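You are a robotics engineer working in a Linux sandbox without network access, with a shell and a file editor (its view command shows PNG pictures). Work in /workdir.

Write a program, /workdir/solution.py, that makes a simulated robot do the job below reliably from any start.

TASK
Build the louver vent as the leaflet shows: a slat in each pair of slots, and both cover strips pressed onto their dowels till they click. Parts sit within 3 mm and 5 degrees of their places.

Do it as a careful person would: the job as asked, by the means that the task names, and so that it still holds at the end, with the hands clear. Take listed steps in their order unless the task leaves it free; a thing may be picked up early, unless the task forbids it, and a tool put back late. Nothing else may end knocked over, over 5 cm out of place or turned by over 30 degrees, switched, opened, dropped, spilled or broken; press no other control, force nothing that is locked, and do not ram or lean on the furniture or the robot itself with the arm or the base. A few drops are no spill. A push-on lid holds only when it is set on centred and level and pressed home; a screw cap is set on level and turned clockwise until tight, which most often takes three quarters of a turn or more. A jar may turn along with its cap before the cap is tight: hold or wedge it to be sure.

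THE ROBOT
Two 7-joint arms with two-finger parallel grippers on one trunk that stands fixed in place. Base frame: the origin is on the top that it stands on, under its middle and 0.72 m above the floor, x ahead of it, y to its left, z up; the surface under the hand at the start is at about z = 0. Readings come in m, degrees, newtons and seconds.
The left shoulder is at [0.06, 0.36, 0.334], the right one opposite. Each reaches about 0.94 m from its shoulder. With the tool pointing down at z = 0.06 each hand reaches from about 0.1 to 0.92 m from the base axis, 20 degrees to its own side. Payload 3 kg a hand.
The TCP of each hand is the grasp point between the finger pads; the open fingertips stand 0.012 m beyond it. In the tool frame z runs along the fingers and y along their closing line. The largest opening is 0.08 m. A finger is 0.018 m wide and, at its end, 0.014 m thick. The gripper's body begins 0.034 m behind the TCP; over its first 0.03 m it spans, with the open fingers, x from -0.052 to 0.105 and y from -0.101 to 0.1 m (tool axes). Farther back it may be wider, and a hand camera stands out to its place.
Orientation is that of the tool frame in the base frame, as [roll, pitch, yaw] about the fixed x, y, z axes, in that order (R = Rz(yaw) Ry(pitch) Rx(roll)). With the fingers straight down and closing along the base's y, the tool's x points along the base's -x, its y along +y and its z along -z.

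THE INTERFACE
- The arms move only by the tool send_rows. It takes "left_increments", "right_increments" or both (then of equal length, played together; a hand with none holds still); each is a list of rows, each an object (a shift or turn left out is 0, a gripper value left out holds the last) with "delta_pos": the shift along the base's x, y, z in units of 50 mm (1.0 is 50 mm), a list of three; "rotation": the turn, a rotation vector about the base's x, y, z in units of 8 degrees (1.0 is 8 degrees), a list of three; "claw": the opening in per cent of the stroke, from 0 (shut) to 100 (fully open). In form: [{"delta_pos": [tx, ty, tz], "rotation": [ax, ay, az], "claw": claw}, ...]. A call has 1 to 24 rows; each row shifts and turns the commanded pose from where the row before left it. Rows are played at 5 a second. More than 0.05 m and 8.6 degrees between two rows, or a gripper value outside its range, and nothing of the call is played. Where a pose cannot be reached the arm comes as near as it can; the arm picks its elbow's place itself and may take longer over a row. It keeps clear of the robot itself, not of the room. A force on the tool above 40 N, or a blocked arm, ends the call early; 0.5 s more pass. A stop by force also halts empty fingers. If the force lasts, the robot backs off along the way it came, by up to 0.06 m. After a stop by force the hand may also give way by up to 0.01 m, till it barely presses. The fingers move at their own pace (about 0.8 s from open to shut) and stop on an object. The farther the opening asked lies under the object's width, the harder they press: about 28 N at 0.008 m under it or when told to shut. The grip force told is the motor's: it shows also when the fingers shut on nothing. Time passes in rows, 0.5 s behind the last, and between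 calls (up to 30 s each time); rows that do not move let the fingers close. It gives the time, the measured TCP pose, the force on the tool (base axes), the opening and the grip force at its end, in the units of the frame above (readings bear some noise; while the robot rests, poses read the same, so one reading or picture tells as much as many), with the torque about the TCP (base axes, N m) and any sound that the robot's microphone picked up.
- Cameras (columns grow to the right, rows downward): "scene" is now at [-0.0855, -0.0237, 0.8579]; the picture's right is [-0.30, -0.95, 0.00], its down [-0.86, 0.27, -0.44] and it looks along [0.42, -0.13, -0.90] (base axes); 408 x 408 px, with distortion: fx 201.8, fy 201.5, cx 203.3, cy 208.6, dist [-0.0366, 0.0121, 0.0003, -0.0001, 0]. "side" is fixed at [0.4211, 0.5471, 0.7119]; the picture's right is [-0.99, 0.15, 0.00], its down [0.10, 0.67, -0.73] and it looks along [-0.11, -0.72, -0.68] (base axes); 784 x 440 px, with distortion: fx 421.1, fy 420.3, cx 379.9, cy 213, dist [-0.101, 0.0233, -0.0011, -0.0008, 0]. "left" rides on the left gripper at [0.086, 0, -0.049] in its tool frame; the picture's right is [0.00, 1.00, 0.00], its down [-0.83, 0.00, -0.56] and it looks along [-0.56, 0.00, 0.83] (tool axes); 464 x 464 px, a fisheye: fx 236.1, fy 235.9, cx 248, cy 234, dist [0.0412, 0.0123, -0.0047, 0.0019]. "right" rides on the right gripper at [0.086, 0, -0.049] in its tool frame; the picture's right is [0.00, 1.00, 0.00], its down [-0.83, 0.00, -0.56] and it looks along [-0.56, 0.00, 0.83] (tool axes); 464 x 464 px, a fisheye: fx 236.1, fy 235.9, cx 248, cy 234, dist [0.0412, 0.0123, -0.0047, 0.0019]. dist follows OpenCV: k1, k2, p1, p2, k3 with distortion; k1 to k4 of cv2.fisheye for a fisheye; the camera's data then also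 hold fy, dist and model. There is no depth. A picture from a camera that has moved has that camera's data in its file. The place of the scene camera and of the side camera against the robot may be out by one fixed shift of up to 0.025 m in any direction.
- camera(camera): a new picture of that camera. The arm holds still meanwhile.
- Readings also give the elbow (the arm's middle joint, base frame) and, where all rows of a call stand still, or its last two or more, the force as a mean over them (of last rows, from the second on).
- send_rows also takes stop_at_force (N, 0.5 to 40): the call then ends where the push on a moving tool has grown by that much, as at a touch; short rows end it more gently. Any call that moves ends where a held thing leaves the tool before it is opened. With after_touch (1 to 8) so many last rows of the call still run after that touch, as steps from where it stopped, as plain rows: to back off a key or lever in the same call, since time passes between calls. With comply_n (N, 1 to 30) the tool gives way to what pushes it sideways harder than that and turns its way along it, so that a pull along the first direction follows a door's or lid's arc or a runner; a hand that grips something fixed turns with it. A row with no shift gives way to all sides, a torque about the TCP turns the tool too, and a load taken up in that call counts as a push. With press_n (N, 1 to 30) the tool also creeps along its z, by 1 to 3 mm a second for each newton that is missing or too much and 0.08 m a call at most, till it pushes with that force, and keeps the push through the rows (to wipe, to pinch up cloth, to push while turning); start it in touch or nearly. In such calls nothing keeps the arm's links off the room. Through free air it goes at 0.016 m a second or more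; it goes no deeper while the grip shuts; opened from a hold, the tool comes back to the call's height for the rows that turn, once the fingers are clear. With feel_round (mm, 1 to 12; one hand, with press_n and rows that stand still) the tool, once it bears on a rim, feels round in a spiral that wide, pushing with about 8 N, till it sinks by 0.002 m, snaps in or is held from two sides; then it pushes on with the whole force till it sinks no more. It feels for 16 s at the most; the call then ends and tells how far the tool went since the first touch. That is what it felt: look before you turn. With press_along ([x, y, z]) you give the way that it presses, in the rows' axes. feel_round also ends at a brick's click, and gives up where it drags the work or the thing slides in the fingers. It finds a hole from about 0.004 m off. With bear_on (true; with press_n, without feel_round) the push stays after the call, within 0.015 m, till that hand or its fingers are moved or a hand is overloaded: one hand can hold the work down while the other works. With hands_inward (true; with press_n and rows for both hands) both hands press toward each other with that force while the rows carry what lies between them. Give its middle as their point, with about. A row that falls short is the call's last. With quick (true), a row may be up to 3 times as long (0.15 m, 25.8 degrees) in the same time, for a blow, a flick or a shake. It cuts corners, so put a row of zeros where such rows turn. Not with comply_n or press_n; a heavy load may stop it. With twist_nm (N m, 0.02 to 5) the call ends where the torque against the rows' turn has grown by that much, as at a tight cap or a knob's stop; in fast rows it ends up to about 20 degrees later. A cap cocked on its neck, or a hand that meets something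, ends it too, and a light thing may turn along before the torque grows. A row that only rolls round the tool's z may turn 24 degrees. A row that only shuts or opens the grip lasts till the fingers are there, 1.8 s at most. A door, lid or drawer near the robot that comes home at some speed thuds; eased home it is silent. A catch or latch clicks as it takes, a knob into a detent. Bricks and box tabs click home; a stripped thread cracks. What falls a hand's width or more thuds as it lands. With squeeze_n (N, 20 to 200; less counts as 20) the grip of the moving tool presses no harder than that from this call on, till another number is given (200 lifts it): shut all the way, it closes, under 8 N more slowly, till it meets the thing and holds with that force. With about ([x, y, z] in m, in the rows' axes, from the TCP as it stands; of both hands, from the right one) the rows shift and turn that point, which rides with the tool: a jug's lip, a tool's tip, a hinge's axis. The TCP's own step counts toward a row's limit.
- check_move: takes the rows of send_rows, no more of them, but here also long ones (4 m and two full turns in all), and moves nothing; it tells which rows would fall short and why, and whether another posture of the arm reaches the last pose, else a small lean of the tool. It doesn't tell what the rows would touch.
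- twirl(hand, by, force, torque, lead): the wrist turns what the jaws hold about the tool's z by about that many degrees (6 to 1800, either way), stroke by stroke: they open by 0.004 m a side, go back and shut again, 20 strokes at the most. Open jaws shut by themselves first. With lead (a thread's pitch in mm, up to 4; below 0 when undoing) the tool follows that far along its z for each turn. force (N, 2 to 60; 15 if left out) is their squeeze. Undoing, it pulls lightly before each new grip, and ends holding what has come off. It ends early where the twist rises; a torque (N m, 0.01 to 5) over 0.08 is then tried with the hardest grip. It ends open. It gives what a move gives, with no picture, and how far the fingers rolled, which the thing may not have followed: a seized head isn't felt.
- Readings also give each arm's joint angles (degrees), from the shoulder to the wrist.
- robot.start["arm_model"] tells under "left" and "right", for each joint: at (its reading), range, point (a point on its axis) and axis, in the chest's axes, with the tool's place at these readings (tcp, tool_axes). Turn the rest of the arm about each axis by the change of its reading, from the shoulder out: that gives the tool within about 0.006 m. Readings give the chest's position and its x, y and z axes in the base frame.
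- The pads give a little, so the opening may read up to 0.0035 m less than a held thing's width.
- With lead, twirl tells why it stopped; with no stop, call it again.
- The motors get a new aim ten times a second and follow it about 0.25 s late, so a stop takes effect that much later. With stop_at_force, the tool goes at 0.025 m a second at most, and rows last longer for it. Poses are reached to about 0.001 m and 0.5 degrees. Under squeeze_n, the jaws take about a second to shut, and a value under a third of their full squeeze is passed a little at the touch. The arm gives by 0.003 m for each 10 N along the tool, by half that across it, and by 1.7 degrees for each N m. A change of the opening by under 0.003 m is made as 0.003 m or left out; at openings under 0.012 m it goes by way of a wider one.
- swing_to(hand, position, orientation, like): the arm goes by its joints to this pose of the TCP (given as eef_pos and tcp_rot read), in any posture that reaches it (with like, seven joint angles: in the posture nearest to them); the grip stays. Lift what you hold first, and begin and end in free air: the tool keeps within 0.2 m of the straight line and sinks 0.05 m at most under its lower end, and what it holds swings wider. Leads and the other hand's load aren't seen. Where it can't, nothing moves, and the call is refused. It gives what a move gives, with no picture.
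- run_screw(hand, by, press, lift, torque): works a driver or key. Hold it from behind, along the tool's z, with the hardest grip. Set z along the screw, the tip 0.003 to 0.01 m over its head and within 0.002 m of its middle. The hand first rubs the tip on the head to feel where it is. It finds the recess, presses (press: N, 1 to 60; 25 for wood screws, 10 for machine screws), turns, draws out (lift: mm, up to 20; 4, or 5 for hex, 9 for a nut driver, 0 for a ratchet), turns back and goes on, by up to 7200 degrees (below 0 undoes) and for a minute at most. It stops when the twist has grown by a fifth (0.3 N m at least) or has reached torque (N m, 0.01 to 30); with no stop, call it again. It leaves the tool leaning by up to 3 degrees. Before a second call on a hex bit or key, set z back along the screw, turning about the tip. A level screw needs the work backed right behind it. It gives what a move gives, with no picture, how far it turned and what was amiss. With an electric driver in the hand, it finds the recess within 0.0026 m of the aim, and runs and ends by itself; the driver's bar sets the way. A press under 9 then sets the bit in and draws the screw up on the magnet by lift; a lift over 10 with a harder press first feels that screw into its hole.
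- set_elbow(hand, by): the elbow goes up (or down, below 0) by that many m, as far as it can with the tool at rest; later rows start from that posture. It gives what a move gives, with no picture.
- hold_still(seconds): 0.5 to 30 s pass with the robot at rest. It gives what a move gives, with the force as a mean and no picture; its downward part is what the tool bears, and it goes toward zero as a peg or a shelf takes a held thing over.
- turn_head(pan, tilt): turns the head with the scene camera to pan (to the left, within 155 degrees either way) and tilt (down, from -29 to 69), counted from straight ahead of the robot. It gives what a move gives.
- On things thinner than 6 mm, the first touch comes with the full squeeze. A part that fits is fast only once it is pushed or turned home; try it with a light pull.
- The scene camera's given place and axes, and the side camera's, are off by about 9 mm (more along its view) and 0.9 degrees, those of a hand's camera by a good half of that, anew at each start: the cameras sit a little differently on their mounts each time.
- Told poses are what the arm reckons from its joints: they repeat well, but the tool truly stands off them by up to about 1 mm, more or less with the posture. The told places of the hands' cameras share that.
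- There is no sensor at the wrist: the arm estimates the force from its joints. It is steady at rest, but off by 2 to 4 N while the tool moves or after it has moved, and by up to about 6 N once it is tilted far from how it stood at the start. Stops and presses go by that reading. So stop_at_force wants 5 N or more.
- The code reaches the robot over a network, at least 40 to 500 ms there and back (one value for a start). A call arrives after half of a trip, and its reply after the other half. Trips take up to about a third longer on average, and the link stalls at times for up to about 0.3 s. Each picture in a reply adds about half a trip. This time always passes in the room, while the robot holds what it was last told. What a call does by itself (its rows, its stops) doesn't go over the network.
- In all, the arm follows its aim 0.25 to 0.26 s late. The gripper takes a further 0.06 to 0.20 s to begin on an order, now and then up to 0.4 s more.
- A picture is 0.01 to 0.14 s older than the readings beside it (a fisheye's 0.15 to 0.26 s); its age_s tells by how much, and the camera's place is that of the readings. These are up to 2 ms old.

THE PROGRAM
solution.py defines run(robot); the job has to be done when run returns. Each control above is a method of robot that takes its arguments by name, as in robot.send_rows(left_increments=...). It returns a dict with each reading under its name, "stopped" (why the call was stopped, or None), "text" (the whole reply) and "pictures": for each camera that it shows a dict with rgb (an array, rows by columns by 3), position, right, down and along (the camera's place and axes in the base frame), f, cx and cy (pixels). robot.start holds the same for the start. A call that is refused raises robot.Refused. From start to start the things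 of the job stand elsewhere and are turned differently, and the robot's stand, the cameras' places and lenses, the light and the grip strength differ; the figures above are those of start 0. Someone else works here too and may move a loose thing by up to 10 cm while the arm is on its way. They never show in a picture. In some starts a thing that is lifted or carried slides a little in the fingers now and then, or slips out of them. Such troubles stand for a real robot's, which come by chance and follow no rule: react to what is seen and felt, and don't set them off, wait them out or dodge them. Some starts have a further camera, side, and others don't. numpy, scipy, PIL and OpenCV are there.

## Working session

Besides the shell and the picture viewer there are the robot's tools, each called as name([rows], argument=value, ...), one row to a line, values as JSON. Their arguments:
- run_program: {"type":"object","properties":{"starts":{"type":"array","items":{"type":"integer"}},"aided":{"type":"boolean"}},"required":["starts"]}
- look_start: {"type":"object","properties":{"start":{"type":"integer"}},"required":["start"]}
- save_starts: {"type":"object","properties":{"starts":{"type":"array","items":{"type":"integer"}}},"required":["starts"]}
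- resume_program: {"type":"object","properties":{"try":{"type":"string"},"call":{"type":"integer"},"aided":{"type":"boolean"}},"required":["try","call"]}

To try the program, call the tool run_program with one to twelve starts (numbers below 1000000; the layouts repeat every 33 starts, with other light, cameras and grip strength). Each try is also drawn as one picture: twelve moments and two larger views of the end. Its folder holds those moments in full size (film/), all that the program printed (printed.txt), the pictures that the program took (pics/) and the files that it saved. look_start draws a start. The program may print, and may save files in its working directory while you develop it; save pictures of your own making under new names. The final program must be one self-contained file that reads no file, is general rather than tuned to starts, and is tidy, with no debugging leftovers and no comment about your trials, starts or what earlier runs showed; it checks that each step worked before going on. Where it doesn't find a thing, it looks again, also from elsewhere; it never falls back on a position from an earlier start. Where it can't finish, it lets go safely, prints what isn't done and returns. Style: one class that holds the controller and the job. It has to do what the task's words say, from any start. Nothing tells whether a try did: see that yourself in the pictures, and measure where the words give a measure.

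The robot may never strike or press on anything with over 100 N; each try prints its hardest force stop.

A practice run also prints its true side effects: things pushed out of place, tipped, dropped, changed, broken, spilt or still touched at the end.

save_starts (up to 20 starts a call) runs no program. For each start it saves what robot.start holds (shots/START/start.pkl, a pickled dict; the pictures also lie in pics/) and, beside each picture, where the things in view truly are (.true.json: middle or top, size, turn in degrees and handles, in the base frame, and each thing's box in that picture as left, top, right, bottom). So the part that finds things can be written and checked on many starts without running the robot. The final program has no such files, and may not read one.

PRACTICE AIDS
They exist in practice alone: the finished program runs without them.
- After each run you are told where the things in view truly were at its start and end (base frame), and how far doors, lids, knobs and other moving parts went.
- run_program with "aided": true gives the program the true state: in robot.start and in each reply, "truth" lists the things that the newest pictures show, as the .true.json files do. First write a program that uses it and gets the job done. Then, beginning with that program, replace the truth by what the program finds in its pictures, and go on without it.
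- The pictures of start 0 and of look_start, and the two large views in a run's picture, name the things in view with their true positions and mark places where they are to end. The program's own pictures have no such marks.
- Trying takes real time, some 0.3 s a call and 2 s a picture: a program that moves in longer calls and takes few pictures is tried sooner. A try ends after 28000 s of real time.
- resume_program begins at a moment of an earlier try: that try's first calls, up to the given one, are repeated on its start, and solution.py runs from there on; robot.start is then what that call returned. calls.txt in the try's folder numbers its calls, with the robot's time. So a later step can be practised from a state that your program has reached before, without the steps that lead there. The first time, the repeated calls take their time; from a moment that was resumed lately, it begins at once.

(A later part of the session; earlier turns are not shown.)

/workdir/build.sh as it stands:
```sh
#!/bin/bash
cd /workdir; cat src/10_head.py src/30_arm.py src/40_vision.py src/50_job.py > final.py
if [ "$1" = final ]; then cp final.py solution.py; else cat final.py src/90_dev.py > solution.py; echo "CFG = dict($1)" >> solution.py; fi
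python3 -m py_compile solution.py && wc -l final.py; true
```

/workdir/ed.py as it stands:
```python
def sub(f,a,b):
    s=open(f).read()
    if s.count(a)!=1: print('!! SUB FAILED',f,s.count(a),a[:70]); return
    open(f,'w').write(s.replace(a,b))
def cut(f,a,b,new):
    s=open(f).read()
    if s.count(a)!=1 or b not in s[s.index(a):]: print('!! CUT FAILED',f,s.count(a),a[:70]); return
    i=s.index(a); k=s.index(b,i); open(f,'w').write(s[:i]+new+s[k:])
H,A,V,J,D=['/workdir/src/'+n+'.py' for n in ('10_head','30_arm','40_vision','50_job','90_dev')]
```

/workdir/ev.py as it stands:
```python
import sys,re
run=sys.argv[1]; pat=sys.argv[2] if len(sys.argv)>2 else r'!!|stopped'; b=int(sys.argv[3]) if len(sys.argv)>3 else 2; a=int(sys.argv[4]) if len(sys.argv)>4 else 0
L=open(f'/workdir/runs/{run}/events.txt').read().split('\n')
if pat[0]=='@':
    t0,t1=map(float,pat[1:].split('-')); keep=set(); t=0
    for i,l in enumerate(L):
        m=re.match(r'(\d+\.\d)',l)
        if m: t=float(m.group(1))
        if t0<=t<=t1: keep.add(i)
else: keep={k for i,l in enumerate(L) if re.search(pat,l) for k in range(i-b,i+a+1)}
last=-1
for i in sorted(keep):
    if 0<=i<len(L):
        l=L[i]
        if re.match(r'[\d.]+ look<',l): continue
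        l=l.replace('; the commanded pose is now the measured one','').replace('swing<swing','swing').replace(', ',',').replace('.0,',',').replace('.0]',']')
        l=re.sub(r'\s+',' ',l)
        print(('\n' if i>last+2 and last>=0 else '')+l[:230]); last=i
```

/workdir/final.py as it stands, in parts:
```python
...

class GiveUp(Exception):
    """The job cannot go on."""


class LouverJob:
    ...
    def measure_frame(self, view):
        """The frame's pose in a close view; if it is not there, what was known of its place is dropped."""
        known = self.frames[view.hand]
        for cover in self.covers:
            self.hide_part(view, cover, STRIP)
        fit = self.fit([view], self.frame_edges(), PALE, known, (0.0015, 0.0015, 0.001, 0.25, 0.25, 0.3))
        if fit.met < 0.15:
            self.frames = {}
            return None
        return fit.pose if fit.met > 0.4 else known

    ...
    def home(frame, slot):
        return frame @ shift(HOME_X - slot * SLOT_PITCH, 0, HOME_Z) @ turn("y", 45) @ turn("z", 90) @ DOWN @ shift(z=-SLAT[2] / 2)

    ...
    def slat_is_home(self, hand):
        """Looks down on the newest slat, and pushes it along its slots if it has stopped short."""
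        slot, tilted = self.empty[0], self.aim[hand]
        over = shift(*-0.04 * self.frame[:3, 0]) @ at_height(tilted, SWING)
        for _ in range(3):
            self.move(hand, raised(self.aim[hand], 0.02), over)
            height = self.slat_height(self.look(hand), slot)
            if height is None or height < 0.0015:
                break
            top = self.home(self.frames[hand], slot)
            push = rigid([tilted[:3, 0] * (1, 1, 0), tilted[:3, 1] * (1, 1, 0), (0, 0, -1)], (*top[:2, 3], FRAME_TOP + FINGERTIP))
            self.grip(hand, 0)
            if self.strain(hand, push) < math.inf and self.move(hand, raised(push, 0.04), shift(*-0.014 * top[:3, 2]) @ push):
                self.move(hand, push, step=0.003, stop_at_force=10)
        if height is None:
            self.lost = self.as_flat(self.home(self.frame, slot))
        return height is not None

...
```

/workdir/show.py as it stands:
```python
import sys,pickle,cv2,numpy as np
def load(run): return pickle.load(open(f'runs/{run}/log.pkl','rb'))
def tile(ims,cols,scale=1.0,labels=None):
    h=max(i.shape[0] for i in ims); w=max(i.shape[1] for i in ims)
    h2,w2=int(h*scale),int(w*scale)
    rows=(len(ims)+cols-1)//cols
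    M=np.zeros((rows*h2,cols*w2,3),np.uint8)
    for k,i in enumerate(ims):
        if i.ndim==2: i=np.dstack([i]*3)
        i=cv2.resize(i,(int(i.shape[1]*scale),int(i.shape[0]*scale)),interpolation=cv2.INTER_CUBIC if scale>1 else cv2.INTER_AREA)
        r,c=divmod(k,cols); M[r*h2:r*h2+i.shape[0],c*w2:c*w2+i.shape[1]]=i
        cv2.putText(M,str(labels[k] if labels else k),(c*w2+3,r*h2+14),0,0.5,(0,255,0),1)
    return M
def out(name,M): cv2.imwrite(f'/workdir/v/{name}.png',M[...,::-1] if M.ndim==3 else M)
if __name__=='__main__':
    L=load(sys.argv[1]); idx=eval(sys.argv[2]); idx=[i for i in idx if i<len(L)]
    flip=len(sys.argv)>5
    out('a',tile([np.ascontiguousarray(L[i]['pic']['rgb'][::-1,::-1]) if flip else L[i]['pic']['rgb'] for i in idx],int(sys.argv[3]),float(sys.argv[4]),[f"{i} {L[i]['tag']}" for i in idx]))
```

```bash
cd /workdir; for r in 034_start17 034_start0 034_start32; do echo "== $r"; python3 ev.py $r "insert_slat x" 9 1 | cut -c1-170; done
```

```text
== 034_start17
312.6 move<take<fetch r [336.5,359.8,67.3] [180,-0.1,-169.1] F=[0.5,-0.3,0] o=0.0053 q=[68,61,1,62,-1,57,58] 
314.0 move<withdraw<bring r [335.7,359.6,104.7] [-179.9,-0.1,-169.1] F=[0.9,0.5,-0.4] o=0.0053 q=[68,57,1,63,-1,60,58] 
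316.4 move<sweep<<genexpr> r [445.3,181.4,105.2] [150.1,0,179.9] F=[0.6,1.1,-0.6] o=0.005 q=[28,37,28,116,24,8,24] 
318.9 move<sweep<<genexpr> r [444.8,-32.6,105.3] [150.1,-0.1,180] F=[0.8,0.7,-0.4] o=0.005 q=[-20,28,58,144,32,4,-1] 
319.9 move<bring<insert_slat r [445,-33.4,85.1] [150.1,0,180] F=[1.1,-0.4,1.2] o=0.005 q=[-18,32,54,144,32,1,-2] 
321.1 look#28 present right
 fit n=112 met=0.92 [-0.7 0.1 5.3] [ 0.2 -0.1 -0.1]
 fit n=112 met=0.87 [-0. -0. 0.5] [0. 0. 0.]
!! insert_slat x
322.9 move<withdraw<bring r [444.9,-33.1,104.9] [150.1,0,179.9] F=[0.9,-0.2,-1.3] o=0.005 q=[-20,28,58,144,32,4,-1] 
== 034_start0
188.6 move<take<fetch r [408.9,245.1,68] [-179.8,0,-178.7] F=[-0.5,3.2,-1.3] o=0.0053 q=[59,46,1,90,-1,44,59] 
189.8 move<withdraw<bring r [409,244.9,105.3] [-179.8,0,-178.7] F=[-0.5,0.7,1.2] o=0.0053 q=[59,42,1,91,-1,47,59] 
191.8 move<sweep<<genexpr> r [445.5,80.9,105.4] [150,0.2,-179.9] F=[-1.7,3.8,0.3] o=0.0053 q=[8,31,41,131,31,4,10] 
194.4 move<sweep<<genexpr> r [444.8,-188.7,105.2] [149.9,0.1,-179.9] F=[-2.7,2.7,-0.2] o=0.0053 q=[-55,21,72,155,40,14,-25] 
195.3 move<bring<insert_slat r [444.8,-188.9,85.5] [150,0.1,-179.9] F=[-0.4,4.7,2.1] o=0.0053 q=[-49,25,66,154,38,10,-25] 
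196.1 look#22 present right
 fit n=112 met=0.94 [-0.3 -0.3 4.6] [-0.2 0.1 0.2]
 fit n=112 met=0.94 [-0.1 -0. 0.4] [-0. 0.1 0. ]
!! insert_slat x
197.4 move<withdraw<bring r [445.5,-188.6,105.1] [150,0.1,-179.9] F=[-1.7,2.9,1] o=0.0053 q=[-55,21,72,154,40,14,-24] 

285.0 move<bring<insert_slat r [445.4,-189,85] [149.9,-0.1,179.8] F=[-1.4,4.2,0.6] o=0.0053 q=[-49,26,66,154,38,10,-25] 
285.8 look#32 present right
 fit n=112 met=0.93 [-0.5 -0.2 0.7] [0. 0.3 0.2]
 fit n=112 met=0.93 [-0.1 -0. 0.1] [-0. 0.2 0. ]
 fit n=390 met=0.87 [-0.7 0.2 -0.2] [-0.2 0.1 0. ]
287.3 move<settle<insert_slat r [445,-193.8,72.5] [149,0.2,179.8] F=[0.1,4.8,1.3] o=0.0053 q=[-49,29,64,154,38,8,-27] 
288.8 move<insert_slat<build_slats r [444.4,-187.8,63.1] [149,0.5,179.8] F=[-7.5,1.3,10.2] o=0.0053 q=[-46,32,62,153,37,5,-27] 
290.0 move<insert_slat<build_slats r [445.2,-198.1,81.4] [149,0.2,179.8] F=[-1.2,3.7,-1.2] o=0.0053 q=[-52,27,66,154,38,10,-27] 
!! insert_slat x
291.1 move<withdraw<bring r [445.7,-198.6,104.9] [149,0.2,179.8] F=[-1.6,3.5,1.2] o=0.0053 q=[-58,22,73,155,40,14,-26] 
== 034_start32
274.5 move<settle<take l [478.5,296.4,68.6] [179.8,0.3,143.4] F=[-0.7,-0.9,0.8] o=0.0262 q=[7,13,2,151,-1,15,-27] 
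275.6 move<settle<take l [478.7,295.9,68.6] [-179.9,-0.1,143.4] F=[-1,-1,0.9] o=0.0262 q=[7,13,2,151,-1,16,-27] 
277.2 move<take<fetch l [478.8,295.9,48] [-179.9,-0.1,143.4] F=[0,-1,0.8] o=0.0262 q=[7,17,2,150,-2,13,-27] 
278.3 grip<take<fetch l [478.7,295.9,47.9] [-179.9,-0.1,143.9] F=[0.1,-1.3,1.1] o=0.0051 q=[7,17,1,150,-2,13,-26] 
279.9 move<take<fetch l [478.5,295.8,67.2] [-179.9,-0.1,143.9] F=[-0.3,-0.7,0.1] o=0.0051 q=[7,13,2,151,-1,16,-26] 
281.2 move<withdraw<bring l [444.7,295.8,105.7] [-179.9,-0.1,143.9] F=[1,-0.4,0.2] o=0.0051 q=[7,2,3,158,0,20,-26] 
283.6 move<sweep<<genexpr> l [442.9,181.4,105.7] [149.9,-0.1,-179.9] F=[-0.4,-0.9,-2.4] o=0.0 q=[26,13,6,139,-35,51,60] ['stopped in row 8 (left hand): the held thing lef
!! SLIP
!! sweep x
!! insert_slat x
284.5 move<withdraw<look_round l [442.6,181.3,125] [150,-0.1,-179.9] F=[0.5,-0.1,-1.5] o=0.0 q=[26,10,7,140,-33,53,59] 

397.5 look#40 present right
 fit n=112 met=0.98 [-1.2 -0. 1.7] [-0. 0. -0.]
 fit n=112 met=1.00 [-0. -0. 0.1] [-0. 0.1 0. ]
 fit n=390 met=0.98 [-0.4 0.1 0.2] [ 0.1 0. -0. ]
398.8 move<settle<insert_slat r [463.4,-6.1,75.9] [152.9,-16,-172] F=[-1.4,0,0.7] o=0.0051 q=[34,26,1,125,50,42,-11] 
400.0 move<settle<insert_slat r [463.6,-6.3,75.7] [152.9,-16,-172] F=[-0.8,-0.3,0.2] o=0.0051 q=[34,26,1,125,50,42,-11] 
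401.3 move<insert_slat<build_slats r [463.6,-1.6,67.1] [152.9,-15.5,-172] F=[-5.6,-5.2,10.1] o=0.0051 q=[34,28,2,124,51,40,-12] 
402.5 move<insert_slat<build_slats r [464.4,-11.5,85.1] [152.9,-16,-172] F=[-1.4,1,-0.4] o=0.0051 q=[34,25,1,126,50,42,-11] 
!! insert_slat x
403.5 move<withdraw<bring r [444.9,-10.9,105.4] [152.9,-16,-172] F=[-0.5,1,1] o=0.0051 q=[34,20,2,130,49,42,-9] 
```

View /workdir/runs/034_start32/film.png

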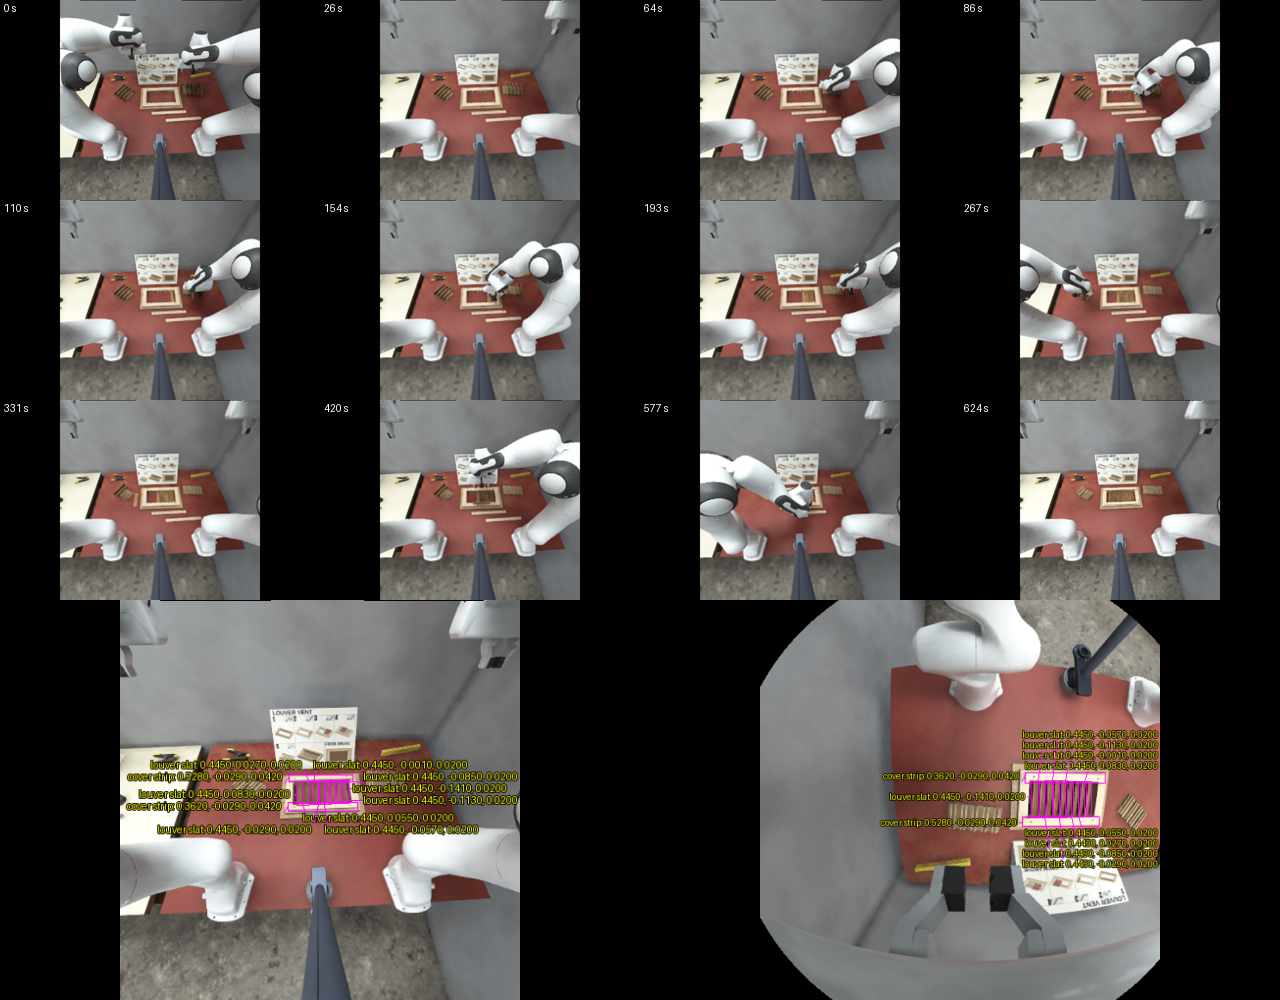

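```bash
cd /workdir; python3 - <<'E'
from dev import *
D=pickle.load(open('held.pkl','rb'))
fr={}
R=[]
for d in D:
    if d['tag']!='entered' or d['excess']>30 or d['run'][:3]<'031': continue
    if d['run'] not in fr:
        L=load(d['run']); T=[t for e in L[:12] if e.get('truth') for t in e['truth'] if t['name']=='louver frame']; fr[d['run']]=T[0]['centre'] if T else None
    if fr[d['run']] is None: continue
    R.append((d['run'],d['hand'],np.sign(d['tool'][0,0]),(d['t']['centre'][0]-fr[d['run']][0])*1e3,d['F'][0]))
for key in sorted({(r[1],r[2]) for r in R}):
    x=np.array([r[3] for r in R if (r[1],r[2])==key]); print(key,len(x),x.mean().round(2),x.std().round(2),np.unique(x.round(),return_counts=True))
for key in sorted({(r[0],r[1],r[2]) for r in R}):
    print(key,[round(r[3]) for r in R if r[:3]==key])
E
```

```text
('left', np.float64(-1.0)) 49 -0.27 0.53 (array([-2., -1.,  0.,  1.]), array([ 1, 12, 35,  1]))
('left', np.float64(1.0)) 40 0.33 0.57 (array([-1.,  0.,  1.,  2.]), array([ 1, 26, 12,  1]))
('right', np.float64(-1.0)) 106 2.24 17.66 (array([-65., -45., -25.,  -6.,  -2.,  -1.,   0.,   1.,  14.,  34.,  54.,  73.,  74.,  93.]), array([ 1,  1,  1,  1,  1, 20, 70,  4,  1,  1,  2,  1,  1,  1]))
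('031_start28', 'right', np.float64(-1.0)) [74, 54]
('032_start11', 'left', np.float64(-1.0)) [0]
('032_start11', 'left', np.float64(1.0)) [1, 1, 1]
('032_start11', 'right', np.float64(-1.0)) [1, 1, 0, 0, 0]
('032_start12', 'left', np.float64(-1.0)) [0, -1]
('032_start12', 'left', np.float64(1.0)) [0, -1, 0, 0]
('032_start12', 'right', np.float64(-1.0)) [0, 0]
('032_start14', 'right', np.float64(-1.0)) [0, 0, -1, 0, -1, 0, 0, -1, -1, 0, -1, -1, -1]
('032_start17', 'right', np.float64(-1.0)) [0, -1, 0, 0, 0, 0, 0, 0, 0]
('032_start2', 'left', np.float64(-1.0)) [0, 0, 0, 0, -1]
('032_start2', 'left', np.float64(1.0)) [0]
('032_start2', 'right', np.float64(-1.0)) [0, 0, 0]
('032_start6', 'left', np.float64(-1.0)) [-1, 0]
('032_start6', 'right', np.float64(-1.0)) [0, -1, 0, 0, 0, -1, 0]
('032_start61', 'right', np.float64(-1.0)) [93, 73, 54, 34, 14, -6, -25, -45, -65]
('032_start8', 'left', np.float64(-1.0)) [0, 0, -1, 0]
('032_start8', 'left', np.float64(1.0)) [0, 1, 0]
('032_start8', 'right', np.float64(-1.0)) [0, 0]
('033_start12', 'left', np.float64(-1.0)) [0, 0, -1]
('033_start12', 'left', np.float64(1.0)) [0, 0, 0, 0]
('033_start12', 'right', np.float64(-1.0)) [0, -1]
('033_start15', 'left', np.float64(-1.0)) [-1]
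('033_start15', 'left', np.float64(1.0)) [1, 1, 1, 0, 0]
('033_start15', 'right', np.float64(-1.0)) [0, 0, 0, 0, -2, 0, 0]
('033_start18', 'left', np.float64(-1.0)) [0, 0]
('033_start18', 'right', np.float64(-1.0)) [0, 1, 1, -1, 0, 0, 0]
('033_start19', 'left', np.float64(-1.0)) [0, 0, 0, 0]
('033_start19', 'left', np.float64(1.0)) [0, 0, 1]
('033_start19', 'right', np.float64(-1.0)) [0, 0]
('033_start20', 'left', np.float64(-1.0)) [0, 0, 0, 0, 0]
('033_start20', 'left', np.float64(1.0)) [0]
('033_start20', 'right', np.float64(-1.0)) [0, -1, -1]
('033_start21', 'left', np.float64(-1.0)) [0, -1, 0]
('033_start21', 'right', np.float64(-1.0)) [0, 0, -1, 0, 0, -1]
('033_start22', 'left', np.float64(-1.0)) [0]
('033_start22', 'left', np.float64(1.0)) [0, 1, 1, 0, 0, 2]
('033_start22', 'right', np.float64(-1.0)) [0, 0, 0, 0, 0, 0]
('033_start24', 'left', np.float64(-1.0)) [-2, -1, 0, 0, 0, 0, 0]
('033_start24', 'right', np.float64(-1.0)) [0, 0]
('033_start25', 'left', np.float64(1.0)) [1, 1, 0, 0]
('033_start25', 'right', np.float64(-1.0)) [0, -1, 0, -1, -1]
('033_start26', 'left', np.float64(-1.0)) [1, 0]
('033_start26', 'left', np.float64(1.0)) [0, 0, 0]
('033_start26', 'right', np.float64(-1.0)) [0, -1, 0, 0, 0]
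('033_start27', 'right', np.float64(-1.0)) [0, 0, 0, 0, 0, 0, 0, 0, 0]
('033_start29', 'left', np.float64(-1.0)) [0, 0, -1, 0, -1, -1, -1]
('033_start29', 'left', np.float64(1.0)) [0, 0, 0]
```

```bash
cd /workdir; cat > e7.py <<'E'
from ed import *
import re
cut(H,'''

class GiveUp(Exception):''','"""The job cannot go on."""','')
sub(H,'''"""The job cannot go on."""\n''','')
for f in (J,D):
    s=open(f).read(); open(f,'w').write(s.replace('GiveUp','RuntimeError'))
sub(J,'known = self.frames[view.hand]','known = self.frames.get(view.hand, self.frame)')
sub(J,'top = self.home(self.frames[hand], slot)','top = self.home(self.frames.get(hand, self.frame), slot)')
E
python3 e7.py; ./build.sh 'limit=1200'; tail -5 src/10_head.py; awk 'length>130' final.py | wc -l; awk 'length>120' final.py | wc -l; python3 -m pyflakes final.py 2>&1 | head; for n in $(grep -oP '^\s*def \K\w+' final.py) $(grep -oP '\b[A-Z][A-Z_]{2,}\b' final.py | sort -u); do c=$(grep -ow "$n" final.py | wc -l); [ $c -lt 2 ] && echo unused $n; done
```

```text
1369 final.py
    SPOT: [(abs(x) * 30 + abs(pitch) / 25, turn("y", -pitch) @ shift(z=FINGERTIP) @ turn("z", yaw) @ shift(x))
           for x in (0, -0.025, 0.025) for yaw in (0, 90) for pitch in (0, 15)],
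}
# How wide the fingers open for a part, and from how far the hand looks at it before it grips.
OPENING, HOVER = {SLAT: 0.026, FLAT: 0.047, STRIP: 0.034, SPOT: 0.0}, {SLAT: 0.04, FLAT: 0.06, STRIP: 0.06}
22
76
python3.13: No module named pyflakes
unused __init__
unused CHAIN_APPROX_NONE
unused INTER_LINEAR
unused MORPH_OPEN
unused RETR_EXTERNAL
```

run_program(starts=[38,40,42,43,46,49,56,63,94,35,39,41], aided=true)

```text
start 38: the program ran to its end; ended at 535 s after 448 calls; force stops 0; side effects: none; picture: runs/035_start38/film.png
truly, at the start (base frame, m): louver slat middle [0.503, 0.44, 0.031], turned -113.0 degrees; louver slat middle [0.487, 0.403, 0.031], turned -113.0 degrees; louver slat middle [0.472, 0.366, 0.031], turned -113.0 degrees; louver slat middle [0.456, 0.33, 0.031], turned -113.0 degrees; louver slat middle [0.423, -0.18, 0.031], turned -99.0 degrees; louver slat middle [0.417, -0.219, 0.031], turned -99.0 degrees; louver slat middle [0.411, -0.259, 0.031], turned -99.0 degrees; louver slat middle [0.405, -0.298, 0.031], turned -99.0 degrees; louver slat middle [0.399, -0.338, 0.031], turned -99.0 degrees; cover strip middle [0.133, 0.105, 0.006], turned -87.0 degrees; cover strip middle [0.236, -0.076, 0.006], turned -104.0 degrees; leaflet middle [0.706, -0.041, 0.133], turned -85.0 degrees; louver frame middle [0.445, 0.07, 0.023], turned -90.0 degrees; slat stand middle [0.411, -0.259, 0.012], turned -9.0 degrees; slat stand middle [0.479, 0.385, 0.012], turned -23.0 degrees; folding rule middle [0.73, -0.4, 0.017], turned -80.0 degrees
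truly, at the end (base frame, m): louver slat middle [0.444, 0.183, 0.02], turned -90.0 degrees; louver slat middle [0.445, 0.127, 0.02], turned -90.0 degrees; louver slat middle [0.444, 0.155, 0.02], turned -90.0 degrees; louver slat middle [0.445, 0.099, 0.02], turned -90.0 degrees; louver slat middle [0.445, -0.041, 0.02], turned -90.0 degrees; louver slat middle [0.444, -0.013, 0.02], turned -90.0 degrees; louver slat middle [0.445, 0.015, 0.02], turned -90.0 degrees; louver slat middle [0.445, 0.043, 0.02], turned -90.0 degrees; louver slat middle [0.445, 0.071, 0.02], turned -90.0 degrees; cover strip middle [0.362, 0.07, 0.042], turned -90.0 degrees; cover strip middle [0.528, 0.071, 0.042], turned -90.0 degrees
empty [] covers 2 forced 0 140s insert_slat x

start 40: the program ran to its end; ended at 687 s after 426 calls; force stops 0; side effects: none; picture: runs/035_start40/film.png
truly, at the start (base frame, m): louver slat middle [0.43, 0.491, 0.031], turned -104.0 degrees; louver slat middle [0.421, 0.452, 0.031], turned -104.0 degrees; louver slat middle [0.411, 0.413, 0.031], turned -104.0 degrees; louver slat middle [0.401, 0.375, 0.031], turned -104.0 degrees; louver slat middle [0.465, -0.218, 0.031], turned -91.0 degrees; louver slat middle [0.464, -0.258, 0.031], turned -91.0 degrees; louver slat middle [0.464, -0.298, 0.031], turned -91.0 degrees; louver slat middle [0.463, -0.338, 0.031], turned -91.0 degrees; louver slat middle [0.462, -0.378, 0.031], turned -91.0 degrees; cover strip middle [0.174, -0.114, 0.006], turned -129.0 degrees; cover strip middle [0.274, 0.405, 0.006], turned 89.0 degrees; leaflet middle [0.694, 0.026, 0.133], turned -88.0 degrees; slat stand middle [0.416, 0.433, 0.012], turned -14.0 degrees; spring clamp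 middle [0.751, 0.536, 0.012], turned -98.0 degrees; louver frame middle [0.445, 0.07, 0.023], turned -90.0 degrees; slat stand middle [0.464, -0.298, 0.012], turned -1.0 degrees
truly, at the end (base frame, m): louver slat middle [0.445, 0.127, 0.02], turned -90.0 degrees; louver slat middle [0.445, 0.183, 0.02], turned -90.0 degrees; louver slat middle [0.445, 0.099, 0.02], turned -90.0 degrees; louver slat middle [0.445, 0.155, 0.02], turned -90.0 degrees; louver slat middle [0.445, -0.041, 0.02], turned -90.0 degrees; louver slat middle [0.445, -0.013, 0.02], turned -90.0 degrees; louver slat middle [0.445, 0.015, 0.02], turned -90.0 degrees; louver slat middle [0.444, 0.043, 0.02], turned -90.0 degrees; louver slat middle [0.444, 0.071, 0.02], turned -90.0 degrees; cover strip middle [0.528, 0.071, 0.042], turned -90.0 degrees; cover strip middle [0.362, 0.07, 0.042], turned 90.0 degrees
empty [] covers 2 forced 0 536s swing failed right [0.276 0.354 0.125]; 536s travel x; 549s swing failed right [0.276 0.334 0.125]; 549s travel x; 565s drag; 576s swing failed right [0.274 0.405 0.125]; 576s travel x; 599s swing failed right [0.274 0.319 0.125]

start 42: the program ran to its end; ended at 496 s after 379 calls; force stops 0; side effects: none; picture: runs/035_start42/film.png
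truly, at the start (base frame, m): louver slat middle [0.335, 0.276, 0.031], turned -103.0 degrees; louver slat middle [0.326, 0.237, 0.031], turned -103.0 degrees; louver slat middle [0.318, 0.198, 0.031], turned -103.0 degrees; louver slat middle [0.309, 0.159, 0.031], turned -103.0 degrees; louver slat middle [0.344, -0.431, 0.031], turned -75.0 degrees; louver slat middle [0.354, -0.47, 0.031], turned -75.0 degrees; louver slat middle [0.364, -0.508, 0.031], turned -75.0 degrees; louver slat middle [0.374, -0.547, 0.031], turned -75.0 degrees; louver slat middle [0.385, -0.586, 0.031], turned -75.0 degrees; cover strip middle [0.113, -0.142, 0.006], turned 96.0 degrees; cover strip middle [0.265, -0.198, 0.006], turned -95.0 degrees; slat stand middle [0.364, -0.508, 0.012], turned 15.0 degrees; leaflet middle [0.714, -0.11, 0.133], turned -91.0 degrees; louver frame middle [0.445, -0.13, 0.023], turned -90.0 degrees; folding rule middle [0.73, -0.6, 0.017], turned -80.0 degrees
truly, at the end (base frame, m): louver slat middle [0.445, -0.129, 0.02], turned -90.0 degrees; louver slat middle [0.445, -0.157, 0.02], turned -90.0 degrees; louver slat middle [0.445, -0.185, 0.02], turned -90.0 degrees; louver slat middle [0.445, -0.213, 0.02], turned -90.0 degrees; louver slat middle [0.445, -0.017, 0.02], turned -90.0 degrees; louver slat middle [0.445, -0.045, 0.02], turned -90.0 degrees; louver slat middle [0.445, -0.073, 0.02], turned -90.0 degrees; louver slat middle [0.445, -0.101, 0.02], turned -90.0 degrees; louver slat middle [0.445, -0.241, 0.02], turned -90.0 degrees; cover strip middle [0.362, -0.13, 0.042], turned 90.0 degrees; cover strip middle [0.528, -0.129, 0.042], turned -90.0 degrees
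empty [] covers 2 forced 0

start 43: the program ran to its end; ended at 466 s after 366 calls; force stops 0; side effects: none; picture: runs/035_start43/film.png
truly, at the start (base frame, m): louver slat middle [0.445, 0.251, 0.031], turned -74.0 degrees; louver slat middle [0.456, 0.213, 0.031], turned -74.0 degrees; louver slat middle [0.467, 0.174, 0.031], turned -74.0 degrees; louver slat middle [0.478, 0.136, 0.031], turned -74.0 degrees; louver slat middle [0.506, -0.435, 0.031], turned -115.0 degrees; louver slat middle [0.489, -0.471, 0.031], turned -115.0 degrees; louver slat middle [0.472, -0.507, 0.031], turned -115.0 degrees; louver slat middle [0.455, -0.544, 0.031], turned -115.0 degrees; louver slat middle [0.438, -0.58, 0.031], turned -115.0 degrees; cover strip middle [0.112, -0.136, 0.006], turned -77.0 degrees; cover strip middle [0.223, -0.091, 0.006], turned -86.0 degrees; slat stand middle [0.472, -0.507, 0.012], turned -25.0 degrees; leaflet middle [0.651, -0.129, 0.133], turned -94.0 degrees; louver frame middle [0.395, -0.13, 0.023], turned -90.0 degrees; slat stand middle [0.462, 0.194, 0.012], turned 16.0 degrees; folding rule middle [0.68, -0.6, 0.017], turned -80.0 degrees
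truly, at the end (base frame, m): louver slat middle [0.395, -0.073, 0.02], turned -90.0 degrees; louver slat middle [0.395, -0.101, 0.02], turned -90.0 degrees; louver slat middle [0.395, -0.129, 0.02], turned -90.0 degrees; louver slat middle [0.395, -0.157, 0.02], turned -90.0 degrees; louver slat middle [0.395, -0.241, 0.02], turned -90.0 degrees; louver slat middle [0.395, -0.213, 0.02], turned -90.0 degrees; louver slat middle [0.396, -0.185, 0.02], turned -90.0 degrees; louver slat middle [0.395, -0.045, 0.02], turned -90.0 degrees; louver slat middle [0.395, -0.017, 0.02], turned -90.0 degrees; cover strip middle [0.312, -0.129, 0.042], turned -90.0 degrees; cover strip middle [0.478, -0.129, 0.042], turned -90.0 degrees
empty [] covers 2 forced 0

start 46: the program ran to its end; ended at 794 s after 574 calls; force stops 0; side effects: none; picture: runs/035_start46/film.png
truly, at the start (base frame, m): louver slat middle [0.446, 0.392, 0.031], turned -123.0 degrees; louver slat middle [0.425, 0.358, 0.031], turned -123.0 degrees; louver slat middle [0.403, 0.325, 0.031], turned -123.0 degrees; louver slat middle [0.381, 0.291, 0.031], turned -123.0 degrees; louver slat middle [0.365, -0.302, 0.031], turned -70.0 degrees; louver slat middle [0.379, -0.34, 0.031], turned -70.0 degrees; louver slat middle [0.392, -0.377, 0.031], turned -70.0 degrees; louver slat middle [0.405, -0.415, 0.031], turned -70.0 degrees; louver slat middle [0.419, -0.453, 0.031], turned -70.0 degrees; cover strip middle [0.102, 0.014, 0.006], turned 96.0 degrees; cover strip middle [0.232, 0.147, 0.006], turned -107.0 degrees; slat stand middle [0.392, -0.377, 0.012], turned 20.0 degrees; leaflet middle [0.693, 0.014, 0.133], turned -93.0 degrees; spring clamp middle [0.751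, 0.436, 0.012], turned -98.0 degrees; slat stand middle [0.414, 0.341, 0.012], turned -33.0 degrees; louver frame middle [0.445, -0.03, 0.023], turned -90.0 degrees
truly, at the end (base frame, m): louver slat middle [0.445, 0.026, 0.02], turned -90.0 degrees; louver slat middle [0.445, 0.054, 0.02], turned -90.0 degrees; louver slat middle [0.446, -0.002, 0.02], turned -90.0 degrees; louver slat middle [0.445, -0.03, 0.02], turned -90.0 degrees; louver slat middle [0.446, -0.142, 0.02], turned -90.0 degrees; louver slat middle [0.446, -0.114, 0.02], turned -90.0 degrees; louver slat middle [0.446, 0.082, 0.02], turned -90.0 degrees; louver slat middle [0.445, -0.058, 0.02], turned -90.0 degrees; louver slat middle [0.445, -0.086, 0.02], turned -90.0 degrees; cover strip middle [0.362, -0.03, 0.042], turned -90.0 degrees; cover strip middle [0.528, -0.03, 0.042], turned -90.0 degrees
empty [] covers 2 forced 0 383s insert_slat x; 443s take x; 537s slat_is_home x; 584s hand_over x

start 49: the program ran to its end; ended at 461 s after 369 calls; force stops 0; side effects: none; picture: runs/035_start49/film.png
truly, at the start (base frame, m): louver slat middle [0.333, 0.329, 0.031], turned -90.0 degrees; louver slat middle [0.333, 0.289, 0.031], turned -90.0 degrees; louver slat middle [0.332, 0.249, 0.031], turned -90.0 degrees; louver slat middle [0.332, 0.209, 0.031], turned -90.0 degrees; louver slat middle [0.479, -0.369, 0.031], turned -64.0 degrees; louver slat middle [0.496, -0.405, 0.031], turned -64.0 degrees; louver slat middle [0.514, -0.441, 0.031], turned -64.0 degrees; louver slat middle [0.532, -0.477, 0.031], turned -64.0 degrees; louver slat middle [0.549, -0.513, 0.031], turned -64.0 degrees; cover strip middle [0.235, -0.216, 0.006], turned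 81.0 degrees; cover strip middle [0.079, -0.085, 0.006], turned 87.0 degrees; leaflet middle [0.704, -0.074, 0.133], turned -93.0 degrees; slat stand middle [0.514, -0.441, 0.012], turned 26.0 degrees; louver frame middle [0.445, -0.08, 0.023], turned -90.0 degrees; spring clamp middle [0.751, 0.386, 0.012], turned -98.0 degrees; slat stand middle [0.332, 0.269, 0.012], turned 0.0 degrees
truly, at the end (base frame, m): louver slat middle [0.445, -0.023, 0.02], turned -90.0 degrees; louver slat middle [0.445, -0.051, 0.02], turned -90.0 degrees; louver slat middle [0.445, -0.079, 0.02], turned -90.0 degrees; louver slat middle [0.445, -0.107, 0.02], turned -90.0 degrees; louver slat middle [0.445, -0.163, 0.02], turned -90.0 degrees; louver slat middle [0.445, -0.191, 0.02], turned -90.0 degrees; louver slat middle [0.444, -0.135, 0.02], turned -90.0 degrees; louver slat middle [0.444, 0.005, 0.02], turned -90.0 degrees; louver slat middle [0.444, 0.033, 0.02], turned -90.0 degrees; cover strip middle [0.528, -0.079, 0.042], turned 90.0 degrees; cover strip middle [0.362, -0.079, 0.042], turned -90.0 degrees
empty [] covers 2 forced 0

start 56: the program ran to its end; ended at 550 s after 452 calls; force stops 0; side effects: none; picture: runs/035_start56/film.png
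truly, at the start (base frame, m): louver slat middle [0.449, 0.447, 0.031], turned -81.0 degrees; louver slat middle [0.455, 0.408, 0.031], turned -81.0 degrees; louver slat middle [0.461, 0.368, 0.031], turned -81.0 degrees; louver slat middle [0.468, 0.329, 0.031], turned -81.0 degrees; louver slat middle [0.552, -0.279, 0.031], turned -116.0 degrees; louver slat middle [0.535, -0.315, 0.031], turned -116.0 degrees; louver slat middle [0.518, -0.351, 0.031], turned -116.0 degrees; louver slat middle [0.5, -0.387, 0.031], turned -116.0 degrees; louver slat middle [0.483, -0.423, 0.031], turned -116.0 degrees; cover strip middle [0.12, 0.001, 0.006], turned -79.0 degrees; cover strip middle [0.275, 0.091, 0.006], turned -90.0 degrees; slat stand middle [0.518, -0.351, 0.012], turned -26.0 degrees; leaflet middle [0.701, 0.081, 0.133], turned -83.0 degrees; slat stand middle [0.458, 0.388, 0.012], turned 9.0 degrees; louver frame middle [0.445, 0.02, 0.023], turned -90.0 degrees; spring clamp middle [0.751, 0.486, 0.012], turned -98.0 degrees
truly, at the end (base frame, m): louver slat middle [0.445, 0.133, 0.02], turned -90.0 degrees; louver slat middle [0.445, 0.105, 0.02], turned -90.0 degrees; louver slat middle [0.445, 0.077, 0.02], turned -90.0 degrees; louver slat middle [0.445, 0.049, 0.02], turned -90.0 degrees; louver slat middle [0.445, -0.091, 0.02], turned -90.0 degrees; louver slat middle [0.445, -0.063, 0.02], turned -90.0 degrees; louver slat middle [0.445, -0.035, 0.02], turned -90.0 degrees; louver slat middle [0.445, -0.007, 0.02], turned -90.0 degrees; louver slat middle [0.445, 0.021, 0.02], turned -90.0 degrees; cover strip middle [0.362, 0.021, 0.042], turned -90.0 degrees; cover strip middle [0.528, 0.021, 0.042], turned -90.0 degrees
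empty [] covers 2 forced 0 112s insert_slat x

start 63: the program ran to its end; ended at 598 s after 408 calls; force stops 0; side effects: none; picture: runs/035_start63/film.png
truly, at the start (base frame, m): louver slat middle [0.449, 0.374, 0.031], turned -73.0 degrees; louver slat middle [0.461, 0.336, 0.031], turned -73.0 degrees; louver slat middle [0.472, 0.297, 0.031], turned -73.0 degrees; louver slat middle [0.484, 0.259, 0.031], turned -73.0 degrees; louver slat middle [0.514, -0.312, 0.031], turned -55.0 degrees; louver slat middle [0.537, -0.345, 0.031], turned -55.0 degrees; louver slat middle [0.56, -0.378, 0.031], turned -55.0 degrees; louver slat middle [0.583, -0.41, 0.031], turned -55.0 degrees; louver slat middle [0.607, -0.443, 0.031], turned -55.0 degrees; cover strip middle [0.119, -0.099, 0.006], turned -99.0 degrees; cover strip middle [0.242, -0.021, 0.006], turned 94.0 degrees; leaflet middle [0.686, 0.035, 0.133], turned -89.0 degrees; slat stand middle [0.56, -0.378, 0.012], turned 35.0 degrees; louver frame middle [0.445, -0.03, 0.023], turned -90.0 degrees; slat stand middle [0.466, 0.317, 0.012], turned 17.0 degrees; folding rule middle [0.73, -0.5, 0.017], turned -80.0 degrees
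truly, at the end (base frame, m): louver slat middle [0.445, 0.083, 0.02], turned -90.0 degrees; louver slat middle [0.445, 0.055, 0.02], turned -90.0 degrees; louver slat middle [0.445, -0.001, 0.02], turned -90.0 degrees; louver slat middle [0.445, -0.029, 0.02], turned -90.0 degrees; louver slat middle [0.445, -0.113, 0.02], turned -90.0 degrees; louver slat middle [0.445, -0.085, 0.02], turned -90.0 degrees; louver slat middle [0.445, -0.057, 0.02], turned -90.0 degrees; louver slat middle [0.445, -0.141, 0.02], turned -90.0 degrees; louver slat middle [0.445, 0.027, 0.02], turned -90.0 degrees; cover strip middle [0.362, -0.03, 0.042], turned 90.0 degrees; cover strip middle [0.528, -0.03, 0.042], turned 90.0 degrees
empty [] covers 2 forced 0 73s swing failed right [ 0.443 -0.313  0.125]; 73s travel x

start 94: the program ran to its end; ended at 442 s after 359 calls; force stops 0; side effects: none; picture: runs/035_start94/film.png
truly, at the start (base frame, m): louver slat middle [0.099, 0.158, 0.031], turned -46.0 degrees; louver slat middle [0.127, 0.129, 0.031], turned -46.0 degrees; louver slat middle [0.155, 0.1, 0.031], turned -46.0 degrees; louver slat middle [0.182, 0.071, 0.031], turned -46.0 degrees; louver slat middle [0.571, -0.313, 0.031], turned -18.0 degrees; louver slat middle [0.609, -0.326, 0.031], turned -18.0 degrees; louver slat middle [0.647, -0.338, 0.031], turned -18.0 degrees; louver slat middle [0.685, -0.35, 0.031], turned -18.0 degrees; louver slat middle [0.723, -0.363, 0.031], turned -18.0 degrees; cover strip middle [0.123, -0.194, 0.006], turned 166.0 degrees; cover strip middle [0.314, -0.194, 0.006], turned -47.0 degrees; leaflet middle [0.618, 0.09, 0.133], turned -44.0 degrees; slat stand middle [0.647, -0.338, 0.012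], turned 72.0 degrees; louver frame middle [0.407, -0.06, 0.023], turned -45.0 degrees
truly, at the end (base frame, m): louver slat middle [0.327, 0.019, 0.02], turned -45.0 degrees; louver slat middle [0.366, -0.02, 0.02], turned -45.0 degrees; louver slat middle [0.406, -0.06, 0.02], turned -45.0 degrees; louver slat middle [0.426, -0.079, 0.02], turned -45.0 degrees; louver slat middle [0.485, -0.139, 0.02], turned -45.0 degrees; louver slat middle [0.465, -0.119, 0.02], turned -45.0 degrees; louver slat middle [0.446, -0.099, 0.02], turned -45.0 degrees; louver slat middle [0.386, -0.04, 0.02], turned -45.0 degrees; louver slat middle [0.347, 0.0, 0.02], turned -45.0 degrees; cover strip middle [0.348, -0.118, 0.042], turned 135.0 degrees; cover strip middle [0.465, -0.001, 0.042], turned -45.0 degrees
empty [] covers 2 forced 0

start 35: the program ran to its end; ended at 529 s after 382 calls; force stops 0; side effects: none; picture: runs/035_start35/film.png
truly, at the start (base frame, m): louver slat middle [0.571, 0.379, 0.031], turned -117.0 degrees; louver slat middle [0.552, 0.343, 0.031], turned -117.0 degrees; louver slat middle [0.534, 0.308, 0.031], turned -117.0 degrees; louver slat middle [0.516, 0.272, 0.031], turned -117.0 degrees; louver slat middle [0.418, -0.297, 0.031], turned -92.0 degrees; louver slat middle [0.416, -0.337, 0.031], turned -92.0 degrees; louver slat middle [0.415, -0.376, 0.031], turned -92.0 degrees; louver slat middle [0.413, -0.416, 0.031], turned -92.0 degrees; louver slat middle [0.411, -0.456, 0.031], turned -92.0 degrees; cover strip middle [0.176, 0.014, 0.006], turned 93.0 degrees; cover strip middle [0.274, -0.044, 0.006], turned -87.0 degrees; leaflet middle [0.719, -0.001, 0.133], turned -90.0 degrees; slat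 stand middle [0.543, 0.326, 0.012], turned -27.0 degrees; slat stand middle [0.415, -0.376, 0.012], turned -2.0 degrees; spring clamp middle [0.751, 0.436, 0.012], turned -98.0 degrees; louver frame middle [0.445, -0.03, 0.023], turned -90.0 degrees
truly, at the end (base frame, m): louver slat middle [0.445, -0.001, 0.02], turned -90.0 degrees; louver slat middle [0.445, -0.029, 0.02], turned -90.0 degrees; louver slat middle [0.445, -0.057, 0.02], turned -90.0 degrees; louver slat middle [0.445, -0.085, 0.02], turned -90.0 degrees; louver slat middle [0.445, -0.141, 0.02], turned -90.0 degrees; louver slat middle [0.445, -0.113, 0.02], turned -90.0 degrees; louver slat middle [0.445, 0.027, 0.02], turned -90.0 degrees; louver slat middle [0.445, 0.055, 0.02], turned -90.0 degrees; louver slat middle [0.445, 0.083, 0.02], turned -90.0 degrees; cover strip middle [0.362, -0.029, 0.042], turned 90.0 degrees; cover strip middle [0.528, -0.03, 0.042], turned -90.0 degrees
empty [] covers 2 forced 0

start 39: the program ran to its end; ended at 572 s after 401 calls; force stops 0; side effects: none; picture: runs/035_start39/film.png
truly, at the start (base frame, m): louver slat middle [0.512, 0.385, 0.031], turned -116.0 degrees; louver slat middle [0.494, 0.35, 0.031], turned -116.0 degrees; louver slat middle [0.476, 0.314, 0.031], turned -116.0 degrees; louver slat middle [0.458, 0.278, 0.031], turned -116.0 degrees; louver slat middle [0.477, -0.334, 0.031], turned -116.0 degrees; louver slat middle [0.459, -0.37, 0.031], turned -116.0 degrees; louver slat middle [0.442, -0.406, 0.031], turned -116.0 degrees; louver slat middle [0.424, -0.442, 0.031], turned -116.0 degrees; louver slat middle [0.406, -0.478, 0.031], turned -116.0 degrees; cover strip middle [0.15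, 0.098, 0.006], turned 76.0 degrees; cover strip middle [0.243, -0.147, 0.006], turned -93.0 degrees; louver frame middle [0.445, -0.03, 0.023], turned -90.0 degrees; leaflet middle [0.723, -0.118, 0.133], turned -91.0 degrees; slat stand middle [0.442, -0.406, 0.012], turned -26.0 degrees; folding rule middle [0.73, -0.5, 0.017], turned -80.0 degrees; slat stand middle [0.485, 0.332, 0.012], turned -26.0 degrees
truly, at the end (base frame, m): louver slat middle [0.444, 0.027, 0.02], turned -90.0 degrees; louver slat middle [0.445, -0.001, 0.02], turned -90.0 degrees; louver slat middle [0.445, -0.029, 0.02], turned -90.0 degrees; louver slat middle [0.445, -0.085, 0.02], turned -90.0 degrees; louver slat middle [0.445, -0.141, 0.02], turned -90.0 degrees; louver slat middle [0.444, -0.113, 0.02], turned -90.0 degrees; louver slat middle [0.445, -0.057, 0.02], turned -90.0 degrees; louver slat middle [0.445, 0.055, 0.02], turned -90.0 degrees; louver slat middle [0.444, 0.083, 0.02], turned -90.0 degrees; cover strip middle [0.362, -0.029, 0.042], turned 90.0 degrees; cover strip middle [0.528, -0.029, 0.042], turned -90.0 degrees
empty [] covers 2 forced 0 441s locate_strip x

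start 41: the program ran to its end; ended at 669 s after 435 calls; force stops 0; side effects: none; picture: runs/035_start41/film.png
truly, at the start (base frame, m): louver slat middle [0.518, 0.323, 0.031], turned -127.0 degrees; louver slat middle [0.494, 0.291, 0.031], turned -127.0 degrees; louver slat middle [0.47, 0.259, 0.031], turned -127.0 degrees; louver slat middle [0.446, 0.227, 0.031], turned -127.0 degrees; louver slat middle [0.36, -0.351, 0.031], turned -111.0 degrees; louver slat middle [0.346, -0.388, 0.031], turned -111.0 degrees; louver slat middle [0.331, -0.425, 0.031], turned -111.0 degrees; louver slat middle [0.317, -0.462, 0.031], turned -111.0 degrees; louver slat middle [0.302, -0.5, 0.031], turned -111.0 degrees; cover strip middle [0.148, -0.006, 0.006], turned -107.0 degrees; cover strip middle [0.261, -0.099, 0.006], turned -89.0 degrees; slat stand middle [0.331, -0.425, 0.012], turned -21.0 degrees; leaflet middle [0.697, -0.085, 0.133], turned -87.0 degrees; louver frame middle [0.445, -0.08, 0.023], turned -90.0 degrees; slat stand middle [0.482, 0.275, 0.012], turned -37.0 degrees
truly, at the end (base frame, m): louver slat middle [0.445, -0.051, 0.02], turned -90.0 degrees; louver slat middle [0.445, -0.135, 0.02], turned -90.0 degrees; louver slat middle [0.445, -0.079, 0.02], turned -90.0 degrees; louver slat middle [0.444, -0.107, 0.02], turned -90.0 degrees; louver slat middle [0.445, -0.191, 0.02], turned -90.0 degrees; louver slat middle [0.445, -0.163, 0.02], turned -90.0 degrees; louver slat middle [0.445, -0.023, 0.02], turned -90.0 degrees; louver slat middle [0.445, 0.005, 0.02], turned -90.0 degrees; louver slat middle [0.444, 0.033, 0.02], turned -90.0 degrees; cover strip middle [0.362, -0.079, 0.042], turned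 -90.0 degrees; cover strip middle [0.528, -0.079, 0.042], turned -90.0 degrees
empty [] covers 2 forced 0 176s insert_slat x
```

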